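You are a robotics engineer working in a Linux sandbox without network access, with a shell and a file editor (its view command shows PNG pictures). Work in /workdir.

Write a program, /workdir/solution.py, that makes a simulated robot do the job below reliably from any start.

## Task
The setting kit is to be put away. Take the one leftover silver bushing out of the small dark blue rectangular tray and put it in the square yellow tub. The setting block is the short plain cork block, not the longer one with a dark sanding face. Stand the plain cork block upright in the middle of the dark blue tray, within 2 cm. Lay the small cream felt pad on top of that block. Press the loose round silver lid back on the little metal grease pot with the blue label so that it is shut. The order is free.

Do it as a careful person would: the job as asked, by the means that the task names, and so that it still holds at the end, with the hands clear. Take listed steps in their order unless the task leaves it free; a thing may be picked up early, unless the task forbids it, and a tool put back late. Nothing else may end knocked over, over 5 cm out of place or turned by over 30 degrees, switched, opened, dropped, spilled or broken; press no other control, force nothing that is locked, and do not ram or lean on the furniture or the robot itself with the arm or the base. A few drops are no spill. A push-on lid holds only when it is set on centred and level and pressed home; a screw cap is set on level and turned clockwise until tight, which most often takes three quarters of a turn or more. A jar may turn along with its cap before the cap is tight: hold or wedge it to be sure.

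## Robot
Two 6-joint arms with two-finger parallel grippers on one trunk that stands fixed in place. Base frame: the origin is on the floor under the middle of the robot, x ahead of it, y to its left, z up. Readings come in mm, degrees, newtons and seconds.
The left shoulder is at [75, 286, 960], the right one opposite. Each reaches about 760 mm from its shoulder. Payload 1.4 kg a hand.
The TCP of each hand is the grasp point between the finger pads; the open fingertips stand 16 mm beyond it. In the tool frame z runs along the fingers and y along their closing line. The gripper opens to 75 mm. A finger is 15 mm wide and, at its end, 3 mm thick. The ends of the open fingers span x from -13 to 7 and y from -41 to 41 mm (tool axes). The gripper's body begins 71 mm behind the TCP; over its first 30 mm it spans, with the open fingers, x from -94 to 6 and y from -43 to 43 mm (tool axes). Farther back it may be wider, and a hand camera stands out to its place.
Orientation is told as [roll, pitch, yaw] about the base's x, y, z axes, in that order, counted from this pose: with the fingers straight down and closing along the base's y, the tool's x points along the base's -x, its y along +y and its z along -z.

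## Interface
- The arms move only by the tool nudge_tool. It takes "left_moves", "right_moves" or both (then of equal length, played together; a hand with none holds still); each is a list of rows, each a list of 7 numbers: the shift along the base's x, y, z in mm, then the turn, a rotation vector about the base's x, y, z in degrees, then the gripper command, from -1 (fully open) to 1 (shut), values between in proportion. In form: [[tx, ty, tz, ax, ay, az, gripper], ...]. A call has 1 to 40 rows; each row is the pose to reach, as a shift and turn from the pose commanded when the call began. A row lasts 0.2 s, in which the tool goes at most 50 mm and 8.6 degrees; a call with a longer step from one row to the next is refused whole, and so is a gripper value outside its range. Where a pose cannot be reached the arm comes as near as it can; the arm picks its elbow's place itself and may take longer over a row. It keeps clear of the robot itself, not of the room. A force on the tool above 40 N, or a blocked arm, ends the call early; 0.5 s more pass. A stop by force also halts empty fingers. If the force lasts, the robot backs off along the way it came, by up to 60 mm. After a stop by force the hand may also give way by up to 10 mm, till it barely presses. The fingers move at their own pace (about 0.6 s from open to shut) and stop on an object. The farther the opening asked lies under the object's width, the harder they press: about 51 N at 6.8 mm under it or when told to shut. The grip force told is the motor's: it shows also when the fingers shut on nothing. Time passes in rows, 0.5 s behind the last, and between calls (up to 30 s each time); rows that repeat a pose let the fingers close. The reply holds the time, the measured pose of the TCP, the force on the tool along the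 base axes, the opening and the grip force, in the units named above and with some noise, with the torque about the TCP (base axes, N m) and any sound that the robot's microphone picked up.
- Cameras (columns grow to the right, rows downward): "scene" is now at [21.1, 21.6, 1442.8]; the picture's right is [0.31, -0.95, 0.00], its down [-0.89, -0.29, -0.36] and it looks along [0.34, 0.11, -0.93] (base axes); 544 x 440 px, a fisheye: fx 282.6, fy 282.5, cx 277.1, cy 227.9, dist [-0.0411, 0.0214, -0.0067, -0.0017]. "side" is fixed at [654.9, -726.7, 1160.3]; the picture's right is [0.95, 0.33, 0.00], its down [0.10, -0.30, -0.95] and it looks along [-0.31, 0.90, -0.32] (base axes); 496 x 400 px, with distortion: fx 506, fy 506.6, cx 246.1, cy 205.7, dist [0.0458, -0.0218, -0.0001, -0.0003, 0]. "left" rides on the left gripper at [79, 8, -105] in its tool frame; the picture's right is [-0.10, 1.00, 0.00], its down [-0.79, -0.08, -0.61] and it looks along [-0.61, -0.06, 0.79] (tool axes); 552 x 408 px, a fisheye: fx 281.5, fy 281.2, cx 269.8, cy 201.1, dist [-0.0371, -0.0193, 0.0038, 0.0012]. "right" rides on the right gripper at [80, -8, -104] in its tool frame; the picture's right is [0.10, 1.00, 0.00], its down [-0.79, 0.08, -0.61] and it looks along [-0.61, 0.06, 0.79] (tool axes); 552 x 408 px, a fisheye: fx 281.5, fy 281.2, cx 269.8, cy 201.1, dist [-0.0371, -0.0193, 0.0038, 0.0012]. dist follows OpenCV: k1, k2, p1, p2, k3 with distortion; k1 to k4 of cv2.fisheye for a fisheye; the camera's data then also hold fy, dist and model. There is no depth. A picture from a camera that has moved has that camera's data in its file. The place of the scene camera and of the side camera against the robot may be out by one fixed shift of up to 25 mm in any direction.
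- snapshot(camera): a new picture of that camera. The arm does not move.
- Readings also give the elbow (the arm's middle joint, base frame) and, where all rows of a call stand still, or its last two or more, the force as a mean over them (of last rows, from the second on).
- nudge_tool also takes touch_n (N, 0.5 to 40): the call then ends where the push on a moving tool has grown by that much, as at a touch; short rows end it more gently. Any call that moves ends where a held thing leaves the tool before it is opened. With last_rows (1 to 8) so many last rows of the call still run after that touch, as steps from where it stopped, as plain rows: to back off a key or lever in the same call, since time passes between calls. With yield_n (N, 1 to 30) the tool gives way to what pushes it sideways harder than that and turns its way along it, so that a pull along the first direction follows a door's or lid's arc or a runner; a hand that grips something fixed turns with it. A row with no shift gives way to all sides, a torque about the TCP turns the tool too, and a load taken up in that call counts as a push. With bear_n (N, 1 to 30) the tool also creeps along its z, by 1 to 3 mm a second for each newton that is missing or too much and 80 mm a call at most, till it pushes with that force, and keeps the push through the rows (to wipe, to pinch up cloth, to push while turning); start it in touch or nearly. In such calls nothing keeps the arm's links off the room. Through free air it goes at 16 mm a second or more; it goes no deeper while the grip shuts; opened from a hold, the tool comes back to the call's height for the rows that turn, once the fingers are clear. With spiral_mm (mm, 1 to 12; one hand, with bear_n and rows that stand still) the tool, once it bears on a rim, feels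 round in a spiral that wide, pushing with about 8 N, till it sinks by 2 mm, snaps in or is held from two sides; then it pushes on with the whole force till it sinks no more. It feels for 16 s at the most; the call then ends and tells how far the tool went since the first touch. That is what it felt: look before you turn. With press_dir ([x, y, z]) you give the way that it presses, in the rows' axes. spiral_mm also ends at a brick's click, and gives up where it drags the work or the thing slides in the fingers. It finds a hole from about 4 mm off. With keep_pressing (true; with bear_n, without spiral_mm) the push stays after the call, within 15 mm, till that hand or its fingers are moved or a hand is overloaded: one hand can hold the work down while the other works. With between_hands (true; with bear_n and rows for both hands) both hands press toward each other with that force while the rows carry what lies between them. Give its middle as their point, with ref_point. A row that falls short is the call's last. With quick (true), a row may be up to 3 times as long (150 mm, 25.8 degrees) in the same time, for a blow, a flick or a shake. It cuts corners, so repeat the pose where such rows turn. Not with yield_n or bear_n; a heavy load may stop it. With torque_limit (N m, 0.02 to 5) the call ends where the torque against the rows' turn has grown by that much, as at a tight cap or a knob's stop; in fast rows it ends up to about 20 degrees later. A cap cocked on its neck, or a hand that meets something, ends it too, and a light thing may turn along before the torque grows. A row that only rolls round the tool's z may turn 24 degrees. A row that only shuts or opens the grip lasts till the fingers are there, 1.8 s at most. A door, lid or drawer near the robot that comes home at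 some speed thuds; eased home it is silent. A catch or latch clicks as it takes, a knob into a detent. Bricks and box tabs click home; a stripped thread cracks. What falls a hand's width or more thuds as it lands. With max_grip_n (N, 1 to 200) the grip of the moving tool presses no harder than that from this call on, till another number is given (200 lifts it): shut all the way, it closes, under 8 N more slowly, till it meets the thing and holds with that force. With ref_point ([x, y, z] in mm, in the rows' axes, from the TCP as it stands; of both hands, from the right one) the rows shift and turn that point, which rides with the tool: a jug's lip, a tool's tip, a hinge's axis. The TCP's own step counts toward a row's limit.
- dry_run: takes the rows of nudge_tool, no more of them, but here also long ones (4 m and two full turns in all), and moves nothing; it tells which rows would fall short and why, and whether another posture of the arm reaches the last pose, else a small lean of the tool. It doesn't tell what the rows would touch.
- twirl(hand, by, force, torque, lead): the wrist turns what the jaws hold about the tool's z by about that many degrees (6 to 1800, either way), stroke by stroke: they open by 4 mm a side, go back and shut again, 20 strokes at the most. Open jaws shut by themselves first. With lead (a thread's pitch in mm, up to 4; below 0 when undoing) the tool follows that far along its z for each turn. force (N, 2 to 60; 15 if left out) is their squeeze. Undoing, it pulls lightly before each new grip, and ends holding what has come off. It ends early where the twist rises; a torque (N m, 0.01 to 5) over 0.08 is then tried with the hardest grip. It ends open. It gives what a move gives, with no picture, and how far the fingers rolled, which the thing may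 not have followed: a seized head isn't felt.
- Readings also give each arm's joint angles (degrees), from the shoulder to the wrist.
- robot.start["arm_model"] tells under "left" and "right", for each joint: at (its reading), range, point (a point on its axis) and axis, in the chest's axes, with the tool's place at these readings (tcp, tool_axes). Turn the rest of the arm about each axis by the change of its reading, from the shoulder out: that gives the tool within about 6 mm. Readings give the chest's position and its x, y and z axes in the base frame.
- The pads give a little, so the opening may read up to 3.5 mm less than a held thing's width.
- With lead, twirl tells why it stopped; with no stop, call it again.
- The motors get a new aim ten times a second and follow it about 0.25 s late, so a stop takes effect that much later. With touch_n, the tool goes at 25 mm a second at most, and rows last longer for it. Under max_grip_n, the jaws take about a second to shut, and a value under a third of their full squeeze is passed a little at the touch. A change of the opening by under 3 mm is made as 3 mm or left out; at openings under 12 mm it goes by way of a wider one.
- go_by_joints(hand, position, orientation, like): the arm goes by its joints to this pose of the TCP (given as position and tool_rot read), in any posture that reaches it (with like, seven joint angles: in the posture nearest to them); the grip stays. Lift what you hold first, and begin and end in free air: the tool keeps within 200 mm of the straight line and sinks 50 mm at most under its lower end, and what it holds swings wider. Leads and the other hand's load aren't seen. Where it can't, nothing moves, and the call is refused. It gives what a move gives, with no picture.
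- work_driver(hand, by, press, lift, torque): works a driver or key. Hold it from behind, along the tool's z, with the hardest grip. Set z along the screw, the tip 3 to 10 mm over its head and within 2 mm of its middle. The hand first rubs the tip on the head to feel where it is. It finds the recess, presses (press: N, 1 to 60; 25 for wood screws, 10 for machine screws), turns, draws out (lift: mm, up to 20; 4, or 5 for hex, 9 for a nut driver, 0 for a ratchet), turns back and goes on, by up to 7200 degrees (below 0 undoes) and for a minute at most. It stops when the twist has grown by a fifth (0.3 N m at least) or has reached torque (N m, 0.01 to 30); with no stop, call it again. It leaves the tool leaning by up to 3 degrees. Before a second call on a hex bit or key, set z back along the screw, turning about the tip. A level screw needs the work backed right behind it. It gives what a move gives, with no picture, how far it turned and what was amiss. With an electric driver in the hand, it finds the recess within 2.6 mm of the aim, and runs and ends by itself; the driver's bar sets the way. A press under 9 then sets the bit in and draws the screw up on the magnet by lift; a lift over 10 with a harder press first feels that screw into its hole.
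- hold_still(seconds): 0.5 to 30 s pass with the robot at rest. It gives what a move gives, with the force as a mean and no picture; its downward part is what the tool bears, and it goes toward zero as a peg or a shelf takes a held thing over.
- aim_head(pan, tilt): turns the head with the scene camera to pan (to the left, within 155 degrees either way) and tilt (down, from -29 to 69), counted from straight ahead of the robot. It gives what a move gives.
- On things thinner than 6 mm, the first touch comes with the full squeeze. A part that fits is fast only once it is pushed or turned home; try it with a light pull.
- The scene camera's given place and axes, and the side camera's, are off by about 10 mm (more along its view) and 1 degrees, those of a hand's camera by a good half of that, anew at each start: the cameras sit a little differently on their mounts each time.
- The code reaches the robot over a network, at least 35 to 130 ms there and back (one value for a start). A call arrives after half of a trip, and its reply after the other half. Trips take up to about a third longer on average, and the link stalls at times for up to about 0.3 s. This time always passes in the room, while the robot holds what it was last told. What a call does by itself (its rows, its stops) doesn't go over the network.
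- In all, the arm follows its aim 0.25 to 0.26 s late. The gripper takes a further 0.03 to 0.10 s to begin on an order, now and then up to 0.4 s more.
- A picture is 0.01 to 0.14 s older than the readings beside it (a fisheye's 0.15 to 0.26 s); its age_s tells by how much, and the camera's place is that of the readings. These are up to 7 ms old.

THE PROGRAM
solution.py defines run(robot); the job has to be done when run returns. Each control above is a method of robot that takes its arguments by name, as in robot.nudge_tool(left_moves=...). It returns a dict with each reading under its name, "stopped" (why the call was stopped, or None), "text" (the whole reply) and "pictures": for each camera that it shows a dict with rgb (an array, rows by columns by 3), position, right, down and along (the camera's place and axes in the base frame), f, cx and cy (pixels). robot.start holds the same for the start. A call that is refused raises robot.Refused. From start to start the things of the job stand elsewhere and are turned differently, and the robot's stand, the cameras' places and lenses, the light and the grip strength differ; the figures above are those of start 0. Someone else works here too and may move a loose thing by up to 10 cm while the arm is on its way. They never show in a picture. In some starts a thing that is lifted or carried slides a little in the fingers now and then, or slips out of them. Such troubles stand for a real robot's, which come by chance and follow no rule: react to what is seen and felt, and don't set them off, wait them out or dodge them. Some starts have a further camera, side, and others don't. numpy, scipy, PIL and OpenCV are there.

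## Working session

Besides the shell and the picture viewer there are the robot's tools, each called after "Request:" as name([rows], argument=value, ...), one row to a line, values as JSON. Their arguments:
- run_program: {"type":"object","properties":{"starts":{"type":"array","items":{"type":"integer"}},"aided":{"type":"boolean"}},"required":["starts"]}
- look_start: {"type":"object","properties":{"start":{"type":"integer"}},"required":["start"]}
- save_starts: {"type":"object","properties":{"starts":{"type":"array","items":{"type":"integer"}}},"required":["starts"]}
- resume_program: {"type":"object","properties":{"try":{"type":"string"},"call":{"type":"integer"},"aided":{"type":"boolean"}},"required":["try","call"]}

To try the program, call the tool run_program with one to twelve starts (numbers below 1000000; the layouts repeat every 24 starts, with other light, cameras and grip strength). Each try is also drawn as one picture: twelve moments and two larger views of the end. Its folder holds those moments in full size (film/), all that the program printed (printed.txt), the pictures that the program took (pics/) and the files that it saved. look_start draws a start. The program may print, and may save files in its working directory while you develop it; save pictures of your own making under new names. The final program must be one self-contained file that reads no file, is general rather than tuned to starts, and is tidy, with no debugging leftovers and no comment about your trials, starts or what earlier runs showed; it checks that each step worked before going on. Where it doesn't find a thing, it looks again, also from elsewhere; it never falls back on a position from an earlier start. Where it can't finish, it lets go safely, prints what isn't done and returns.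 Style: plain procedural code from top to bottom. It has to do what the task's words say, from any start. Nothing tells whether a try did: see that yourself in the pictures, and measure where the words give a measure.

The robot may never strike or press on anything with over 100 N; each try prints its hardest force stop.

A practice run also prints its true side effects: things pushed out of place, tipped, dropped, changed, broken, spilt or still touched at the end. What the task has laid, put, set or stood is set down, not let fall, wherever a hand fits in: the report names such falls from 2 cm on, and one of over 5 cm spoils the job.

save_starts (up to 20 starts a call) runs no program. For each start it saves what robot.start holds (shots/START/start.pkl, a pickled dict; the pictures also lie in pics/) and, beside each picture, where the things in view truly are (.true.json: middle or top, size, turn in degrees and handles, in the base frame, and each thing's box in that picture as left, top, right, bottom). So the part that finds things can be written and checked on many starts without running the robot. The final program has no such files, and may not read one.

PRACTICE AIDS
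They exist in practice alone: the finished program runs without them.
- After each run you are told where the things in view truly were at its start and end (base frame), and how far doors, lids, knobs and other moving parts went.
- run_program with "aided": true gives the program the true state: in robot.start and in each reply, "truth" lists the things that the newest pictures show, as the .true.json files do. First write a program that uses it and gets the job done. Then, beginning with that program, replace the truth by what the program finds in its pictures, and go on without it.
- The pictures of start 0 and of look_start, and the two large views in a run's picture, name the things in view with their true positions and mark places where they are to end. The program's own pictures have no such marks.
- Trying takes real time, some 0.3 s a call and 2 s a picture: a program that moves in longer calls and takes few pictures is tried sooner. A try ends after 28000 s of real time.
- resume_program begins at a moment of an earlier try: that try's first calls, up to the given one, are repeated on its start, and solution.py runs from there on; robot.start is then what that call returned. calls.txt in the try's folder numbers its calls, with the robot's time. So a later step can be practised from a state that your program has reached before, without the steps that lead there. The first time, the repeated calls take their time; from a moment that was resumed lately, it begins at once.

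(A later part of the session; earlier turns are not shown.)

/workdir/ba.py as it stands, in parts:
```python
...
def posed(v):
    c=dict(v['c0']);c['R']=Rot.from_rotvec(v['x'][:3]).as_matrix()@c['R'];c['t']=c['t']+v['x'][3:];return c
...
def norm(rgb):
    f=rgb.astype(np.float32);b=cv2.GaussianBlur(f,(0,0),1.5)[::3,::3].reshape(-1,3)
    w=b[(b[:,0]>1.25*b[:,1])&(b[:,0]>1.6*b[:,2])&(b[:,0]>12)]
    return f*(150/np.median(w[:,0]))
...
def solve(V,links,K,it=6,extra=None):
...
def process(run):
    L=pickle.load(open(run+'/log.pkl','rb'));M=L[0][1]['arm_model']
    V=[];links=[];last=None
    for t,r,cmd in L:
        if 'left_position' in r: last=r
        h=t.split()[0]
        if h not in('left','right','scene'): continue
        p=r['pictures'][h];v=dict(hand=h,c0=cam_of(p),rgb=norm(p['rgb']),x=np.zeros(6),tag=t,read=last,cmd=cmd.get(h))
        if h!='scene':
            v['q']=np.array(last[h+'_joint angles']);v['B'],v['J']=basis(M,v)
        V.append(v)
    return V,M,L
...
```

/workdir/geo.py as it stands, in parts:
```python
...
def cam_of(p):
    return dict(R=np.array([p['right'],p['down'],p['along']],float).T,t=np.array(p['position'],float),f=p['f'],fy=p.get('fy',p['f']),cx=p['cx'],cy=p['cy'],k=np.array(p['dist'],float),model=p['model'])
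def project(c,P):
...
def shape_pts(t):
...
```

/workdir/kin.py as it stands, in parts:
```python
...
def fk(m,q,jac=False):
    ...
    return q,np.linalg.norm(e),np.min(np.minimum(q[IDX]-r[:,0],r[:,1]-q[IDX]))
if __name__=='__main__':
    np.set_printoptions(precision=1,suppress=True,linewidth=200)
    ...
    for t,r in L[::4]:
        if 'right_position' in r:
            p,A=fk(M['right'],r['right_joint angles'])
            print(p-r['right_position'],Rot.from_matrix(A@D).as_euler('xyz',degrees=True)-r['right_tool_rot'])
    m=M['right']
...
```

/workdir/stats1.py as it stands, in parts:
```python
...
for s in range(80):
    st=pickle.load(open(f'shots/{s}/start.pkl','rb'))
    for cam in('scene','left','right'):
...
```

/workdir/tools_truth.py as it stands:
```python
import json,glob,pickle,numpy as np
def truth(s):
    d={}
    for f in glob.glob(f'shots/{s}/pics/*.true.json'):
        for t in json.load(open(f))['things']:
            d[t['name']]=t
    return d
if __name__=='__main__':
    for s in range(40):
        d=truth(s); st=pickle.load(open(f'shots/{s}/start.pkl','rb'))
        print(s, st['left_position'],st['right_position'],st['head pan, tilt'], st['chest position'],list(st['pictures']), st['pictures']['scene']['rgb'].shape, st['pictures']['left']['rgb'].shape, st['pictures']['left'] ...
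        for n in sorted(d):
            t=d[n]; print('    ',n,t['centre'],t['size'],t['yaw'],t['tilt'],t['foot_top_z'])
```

View /tmp/m.png

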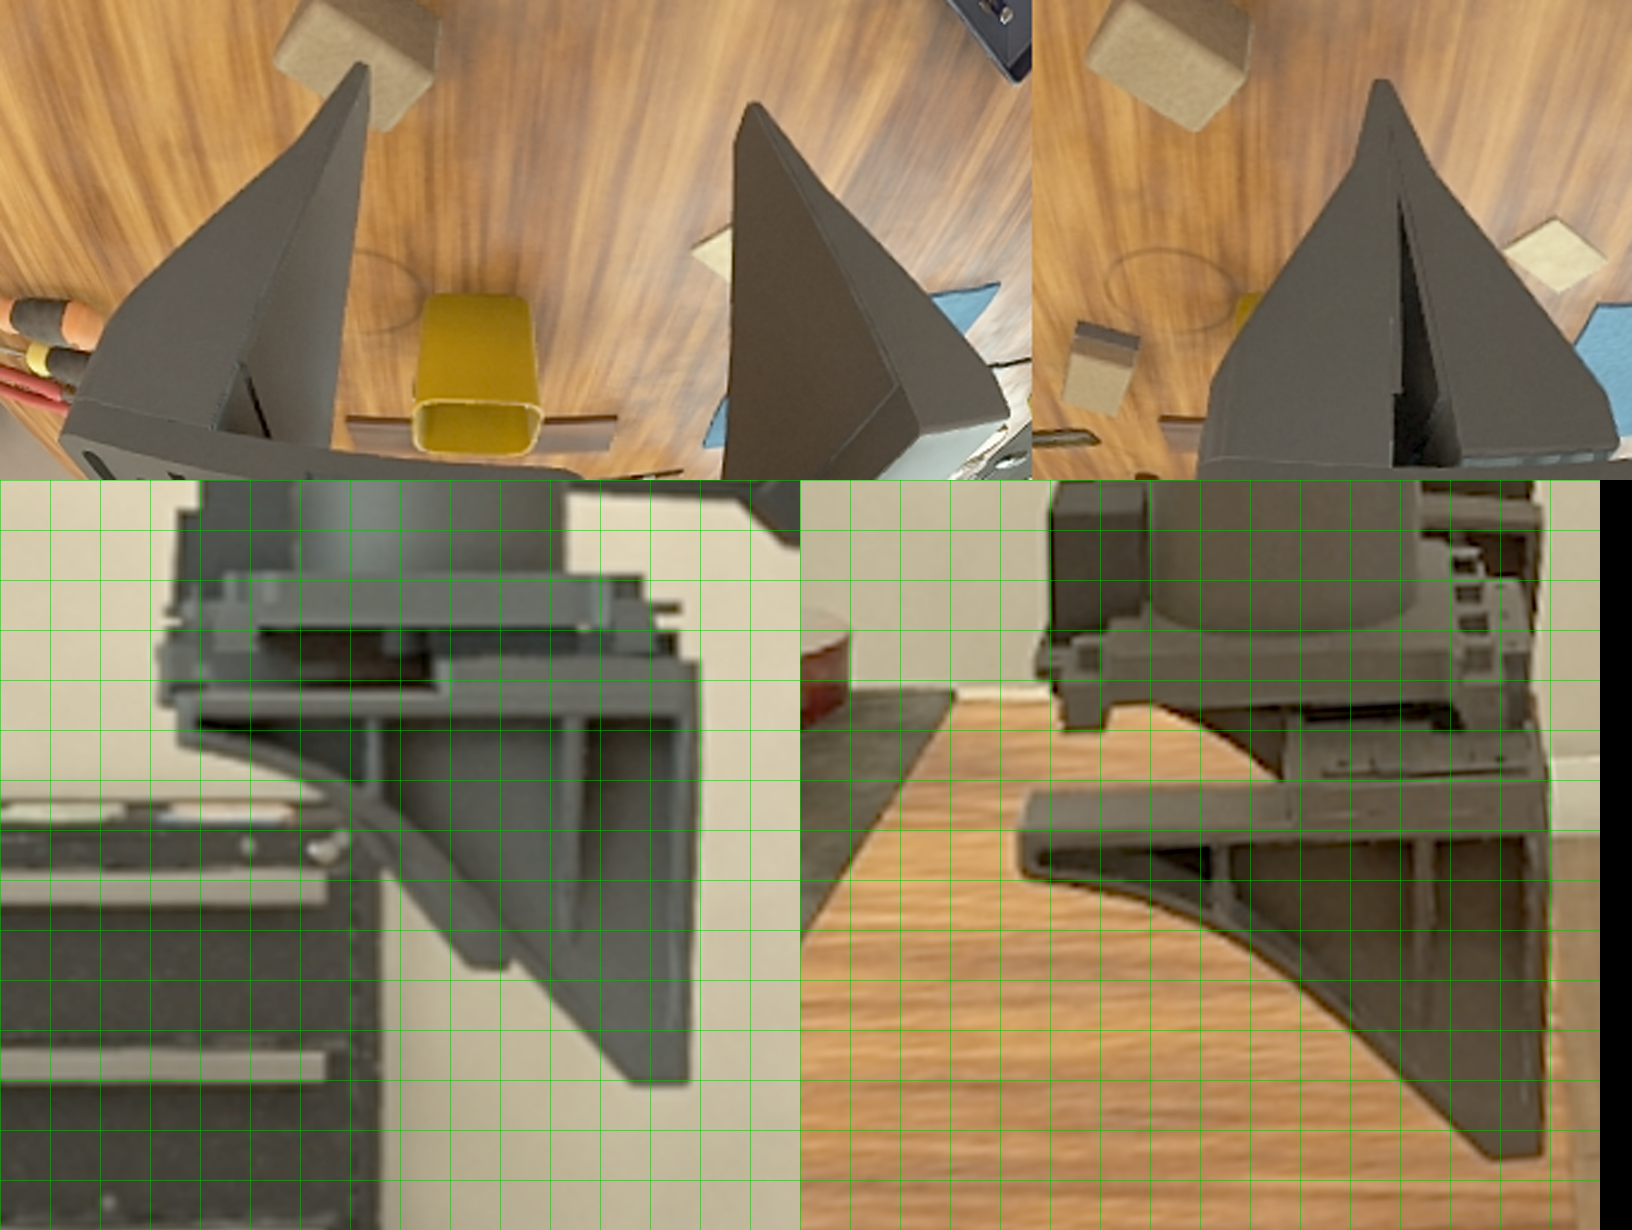

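```bash
cd /workdir; cat > stiff.py <<'E'
import pickle,numpy as np
from kin import *
np.set_printoptions(precision=2,suppress=True,linewidth=200)
for run in (2,12,15):
    L=pickle.load(open(f'runs/004_start{run}/log.pkl','rb'));M=L[0][1]['arm_model']
    for h in('right','left'):
        E=[];T=[];prev=None
        for t,r,cmd in L:
            if t!='move': continue
            if prev is not None and np.allclose(prev,cmd[h][0]): continue
            prev=cmd[h][0]
            q=np.array(r[h+'_joint angles']);p,A,J=fk(M[h],q,True)
            Rm=Rot.from_euler('xyz',r[h+'_tool_rot'],degrees=True).as_matrix()
            e=np.linalg.solve(J,np.r_[cmd[h][0]-r[h+'_position'],200*Rot.from_matrix(cmd[h][1]@Rm.T).as_rotvec()])
            tau=J[:3].T@r[h+'_ft_force']/1000+J[3:].T@r[h+'_moment']/200
            E.append(e);T.append(tau)
        E=np.array(E);T=np.array(T)
        print(run,h,'kp',np.array([np.polyfit(E[:,i],T[:,i],1)[0] for i in range(6)]),'corr',np.array([np.corrcoef(E[:,i],T[:,i])[0,1] for i in range(6)]),'dead deg',np.degrees(np.percentile(np.abs(E-E.mean(0)),85,axis=0)))
E
python3 stiff.py
cat > fing.py <<'E'
import pickle,numpy as np,cv2
from geo import *
from kin import D
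from scipy.optimize import least_squares
from scipy.ndimage import map_coordinates
np.set_printoptions(precision=2,suppress=True,linewidth=200)
ZK=np.array([15,8,0,-8,-16,-26,-36.])
ZS=np.arange(14,-35,-2.)
def model(P,w):
    xb,t,xf,g=P[:28].reshape(4,-1)
    f=lambda a:np.interp(-ZS,-ZK,a)
    curves=[]
    for s in(-1,1):
        curves.append((np.c_[f(xb),s*(w/2+f(t)),ZS],s))
        curves.append((np.c_[f(xf),s*(w/2+f(g)),ZS],-s))
        curves.append((np.array([[P[28],s*(w/2+y),16] for y in(.4,.8,1.2,1.6)]),0))
    return curves
def camx(c0,x):
    c=dict(c0);c['R']=Rot.from_rotvec(np.radians(x[3:])).as_matrix()@c0['R'];c['t']=c0['t']+x[:3];return c
def pts(P,v,x):
    c=camx(v['c'],x);U=[];N=[]
    for k,(X,s) in enumerate(model(P,v['w'])):
        if v['w']<50 and k%3==1: continue
        u=project(c,X);t=np.gradient(u,axis=0);n=np.c_[t[:,1],-t[:,0]];n/=np.linalg.norm(n,axis=1)[:,None]
        n*=np.sign(n[:,0]*s)[:,None] if s else -np.sign(n[:,1:])
        U.append(u);N.append(n)
    return np.vstack(U),np.vstack(N)
def samp(im,u): return map_coordinates(im,[u[...,1],u[...,0]],order=1)
def edges(v,U,N,R):
    s=np.arange(-R-1,R+1.01,.25);pr=samp(v['g'],U[:,None]+N[:,None]*s[:,None]);d=pr[:,8:]-pr[:,:-8];k=d[:,1:-1].argmax(1)+1;i=np.arange(len(k))
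    o=(d[i,k+1]-d[i,k-1])/2/np.maximum(2*d[i,k]-d[i,k+1]-d[i,k-1],1e-6)
    return U+N*(s[4:-4][k]+np.clip(o,-1,1)*.25)[:,None],np.clip(d[i,k]/.25,0,1)
def view(p,pos,rot,w,key):
    A=Rot.from_euler('xyz',rot,degrees=True).as_matrix()@D;c=cam_of(p);c['R']=A.T@c['R'];c['t']=A.T@(c['t']-pos)
    g=cv2.GaussianBlur(p['rgb'][...,0].astype(np.float32),(0,0),.7);g/=np.median(g[20:120,150:400])
    return dict(c=c,g=g,w=w,key=key)
if __name__=='__main__':
    V=[]
    for run in (2,12,15):
        L=pickle.load(open(f'runs/004_start{run}/log.pkl','rb'));n=0
        for t,r,_ in L:
            if 'left_position' in r: last=r
            h=t.split()[0]
            if h in('left','right'):
                n+=1
                if 'grip' in t or n%9==0: V.append(view(r['pictures'][h],last[h+'_position'],last[h+'_tool_rot'],last[h+'_gripper_width'],(run,h)))
    for s in range(30,80):
        st=pickle.load(open(f'shots/{s}/start.pkl','rb'))
        for h in('left','right'): V.append(view(st['pictures'][h],st[h+'_position'],st[h+'_tool_rot'],st[h+'_gripper_width'],(s,h)))
    keys=sorted(set(v['key'] for v in V));X={}
    P=np.r_[[6]*7,[2,4,6,9,14,20,26],-4.5-.9*(16-ZK),[0,0,0,0,.5,1,1.5],5.]
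    P0=P.copy()
    g=np.stack(np.meshgrid(*[np.arange(-14,14.1,1.5)]*3),-1).reshape(-1,3)
    for k in keys:
        v=[v for v in V if v['key']==k and v['w']>70][0];U,N=pts(P,v,np.zeros(6))
        Xm=np.vstack([c[0] for c in model(P,v['w'])]);u=project(v['c'],Xm[None]-g[:,None])
        sc=np.clip(samp(v['g'],u+2.5*N)-samp(v['g'],u-2.5*N),-.3,.3).sum(1)
        X[k]=np.r_[g[sc.argmax()],0,0,0]
    for it,R in enumerate((6,5,4,3,3,2,2,2)):
        ob=[]
        for v in V:
            U,N=pts(P,v,X[v['key']]);E,w=edges(v,U,N,R);ob.append((E,N,w))
        res=lambda P,v,x,o:((pts(P,v,x)[0]-o[0])*o[1]).sum(1)*o[2]
        nP=len(P);H=np.zeros((nP+6*len(keys),)*2);G=np.zeros(len(H));al=[]
        for v,o in zip(V,ob):
            x=X[v['key']];r=res(P,v,x,o);j=nP+6*keys.index(v['key'])
            J=np.array([(res(P+.01*e,v,x,o)-r)/.01 for e in np.eye(nP)]+[(res(P,v,x+.01*e,o)-r)/.01 for e in np.eye(6)]).T
            w=1/(1+(r/(R/4))**2)/.5**2/4;idx=np.r_[:nP,j:j+6]
            H[np.ix_(idx,idx)]+=J.T@(J*w[:,None]);G[idx]-=J.T@(w*r);al+=list(np.abs(r[o[2]>.9]))
        pr=np.r_[np.full(nP,1/3**2),np.tile([1/25]*3+[4]*3,len(keys))];cur=np.r_[P-P0,np.concatenate([X[k] for k in keys])]
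        d=np.linalg.solve(H+np.diag(pr),G-pr*cur);P=P+d[:nP]
        for i,k in enumerate(keys): X[k]=X[k]+d[nP+6*i:nP+6*i+6]
        print(R,np.median(al))
    print(P[:28].reshape(4,-1),P[28]);A=np.array([X[k] for k in keys]);print(A.mean(0),A.std(0),np.abs(A).max(0))
    for k in keys[:6]: print(k,X[k])
    print(V[0]['c']['t'],V[0]['c']['R'].T)
    pickle.dump((P,X),open('fing.pkl','wb'))
E
python3 fing.py
```

```text
2 right kp [-22.97  20.99 -88.26  77.64  -6.01  -7.84] corr [-0.31  0.39 -0.63  0.47 -0.35 -0.34] dead deg [0.19 0.72 0.64 0.47 0.45 0.37]
2 left kp [-36.25  24.01 -92.51  45.03  -2.46  -9.63] corr [-0.55  0.43 -0.7   0.35 -0.08 -0.46] dead deg [0.31 0.78 0.68 0.48 0.31 0.37]
12 right kp [-41.14  14.61 -92.73  57.77   3.93 -11.62] corr [-0.5   0.24 -0.61  0.37  0.12 -0.61] dead deg [0.25 0.8  0.53 0.44 0.32 0.46]
12 left kp [ -36.58    6.16 -101.85   15.98    4.27   -7.02] corr [-0.55  0.11 -0.7   0.1   0.13 -0.4 ] dead deg [0.29 0.76 0.59 0.42 0.27 0.41]
15 right kp [-25.2    3.51 -58.48   7.62  -2.6   -8.56] corr [-0.39  0.07 -0.47  0.06 -0.08 -0.55] dead deg [0.28 0.82 0.78 0.62 0.27 0.5 ]
15 left kp [ -29.63   27.61 -134.5   109.85   -0.69   -9.38] corr [-0.41  0.43 -0.81  0.65 -0.02 -0.53] dead deg [0.2  0.82 0.59 0.43 0.33 0.41]
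6 1.7245827149599782
5 0.5267220195382678
4 0.255919693037876
3 0.19272843562065428
3 0.173978112637995
2 0.1711133867502156
2 0.16929172724484554
2 0.16733322292567274
[[  7.09   6.92   7.02   6.47   7.31   6.99   7.04]
 [  2.71   4.1    5.44   7.23   9.26  13.87  17.97]
 [ -5.56 -12.34 -19.14 -26.82 -33.84 -43.3  -52.16]
 [ -0.1   -0.04   0.05   0.7    1.11   1.82   2.37]] 7.21760978840606
[-0.13  0.28  1.4  -0.08  0.01  0.01] [4.87 3.77 5.82 0.26 0.25 0.25] [18.24  9.2  15.97  0.88  1.14  0.69]
(2, 'left') [ 1.34  3.01 -6.81  0.02 -0.68 -0.14]
(2, 'right') [-3.18  2.72  8.91 -0.3   0.12 -0.22]
(12, 'left') [-1.01  4.69 -0.23 -0.31 -0.16  0.05]
(12, 'right') [-1.24 -5.15  8.34  0.26  0.11  0.15]
(15, 'left') [ 5.07 -4.23 -5.34  0.03  0.15  0.56]
(15, 'right') [-9.29 -7.34 11.02  0.87 -0.49  0.69]
[  78.97   -7.83 -104.86] [[ 0.1   1.    0.  ]
 [-0.79  0.08 -0.61]
 [-0.61  0.06  0.79]]
```

```bash
cd /workdir; cat > prep.py <<'E'
# true camera poses for the saved start pictures (from the boxes)
import pickle,json,numpy as np
from geo import *
from tools_truth import truth
from scipy.optimize import least_squares
out={}
for s in range(80):
    st=pickle.load(open(f'shots/{s}/start.pkl','rb'))
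    for cam in ['scene','left','right']:
        c=cam_of(st['pictures'][cam])
        T=[t for t in json.load(open(f'shots/{s}/pics/000_{cam}.true.json'))['things'] if 'box' in t]
        if len(T)<3: continue
        def mk(x):
            d=dict(c);d['R']=Rot.from_rotvec(np.radians(x[:3])).as_matrix()@c['R'];d['t']=c['t']+x[3:];return d
        def res(x):
            d=mk(x);r=[]
            for t in T:
                p=project(d,shape_pts(t));r+=list(np.r_[p.min(0),p.max(0)]-t['box'])
            return np.r_[r,x[3:]/10]
        o=least_squares(res,np.zeros(6),loss='soft_l1')
        out[s,cam]=(mk(o.x),[t['name'] for t in T])
pickle.dump(out,open('truecams.pkl','wb'))
E
python3 prep.py; cat > feat1.py <<'E'
import pickle,numpy as np,cv2,sys
def feats(rgb):
    f=cv2.GaussianBlur(rgb.astype(np.float32),(0,0),.7)
    b=f[::3,::3].reshape(-1,3);w=b[(b[:,0]>1.3*b[:,1])&(b[:,0]>1.9*b[:,2])&(b[:,0]>12)]
    w=w[w[:,0]>np.percentile(w[:,0],30)]
    m=np.median(w,0)
    f=f*np.float32(160/m[0]);R,G,B=cv2.split(f)
    return f,(G-B)/(R-B+8),(B+4)/(R+4),(G+4)/(R+4)
rows=[]
for s,c in((5,'scene'),(39,'right'),(46,'left')):
    st=pickle.load(open(f'shots/{s}/start.pkl','rb'))
    f,h,b,g=feats(st['pictures'][c]['rgb']);sl=(slice(130,370),slice(100,500)) if c=='scene' else (slice(70,310),slice(80,480))
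    cm=lambda a,lo,hi:cv2.applyColorMap(np.clip((a-lo)/(hi-lo)*255,0,255).astype(np.uint8),cv2.COLORMAP_TURBO)
    rows.append(np.hstack([np.clip(f,0,255).astype(np.uint8)[sl][...,::-1],cm(h,.1,.9)[sl],cm(b,0,1)[sl],cm(g,.4,1)[sl]]))
L=pickle.load(open('runs/004_start12/log.pkl','rb'));P=[r['pictures'][t] for t,r,_ in L if t in('left',)]
f,h,b,g=feats(P[0]['rgb']);sl=(slice(0,300),slice(80,480))
rows.append(np.hstack([np.clip(f,0,255).astype(np.uint8)[sl][...,::-1],cm(h,.1,.9)[sl],cm(b,0,1)[sl],cm(g,.4,1)[sl]]))
cv2.imwrite('/tmp/m.png',np.vstack(rows))
E
python3 feat1.py
```

```text
(no output)
```

View /tmp/m.png

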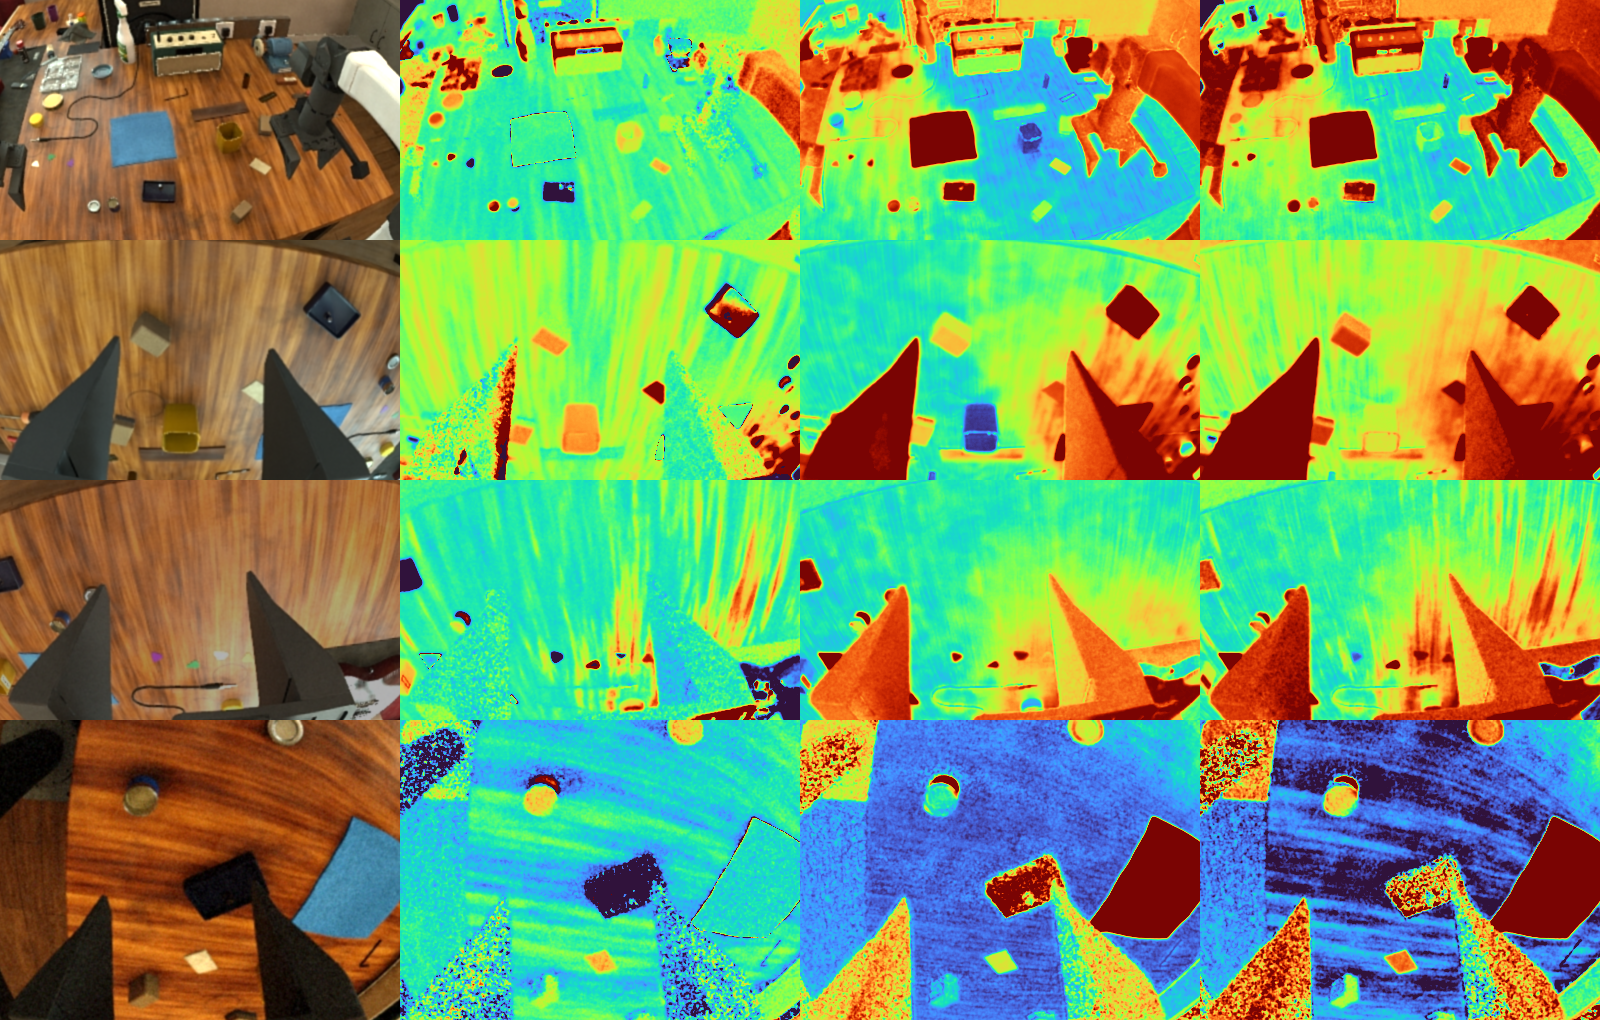

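```bash
cd /workdir; python3 - <<'E'
import cv2,numpy as np,pickle
from geo import *
from ba import posed
from tools_truth import truth
def cr(f,x,y,h=36,s=5.5): 
    im=cv2.imread(f'runs/003_start0/pics/{f}.png');return cv2.resize(im[y-h:y+h,x-h:x+h],(400,400),interpolation=cv2.INTER_CUBIC)
row=[cr('051_left',274,142),cr('059_left',279,152),cr('051_left',102,110),cr('025_right',336,205)]
rows=[np.hstack(row)]
for run in(2,15):
    V=pickle.load(open(f'runs/004_start{run}/ba.pkl','rb'))[0];T=truth(run);row=[]
    for n in('tuner bushing','tuner bushing','lid','grease pot'):
        P=np.array(T[n]['centre']);c=[(np.linalg.norm(posed(v)['t']-P),i) for i,v in enumerate(V) if 40<project(posed(v),P)[1]<140 and 60<project(posed(v),P)[0]<490]
        v=V[sorted(c)[3 if len(row)==1 else 0][1]];u=project(posed(v),P).astype(int)
        row.append(cv2.resize(np.clip(v['rgb'],0,255).astype(np.uint8)[u[1]-36:u[1]+36,u[0]-36:u[0]+36,::-1],(400,400),interpolation=cv2.INTER_CUBIC))
    rows.append(np.hstack(row))
cv2.imwrite('/tmp/m.png',np.vstack(rows))
E
```

```text
(no output)
```

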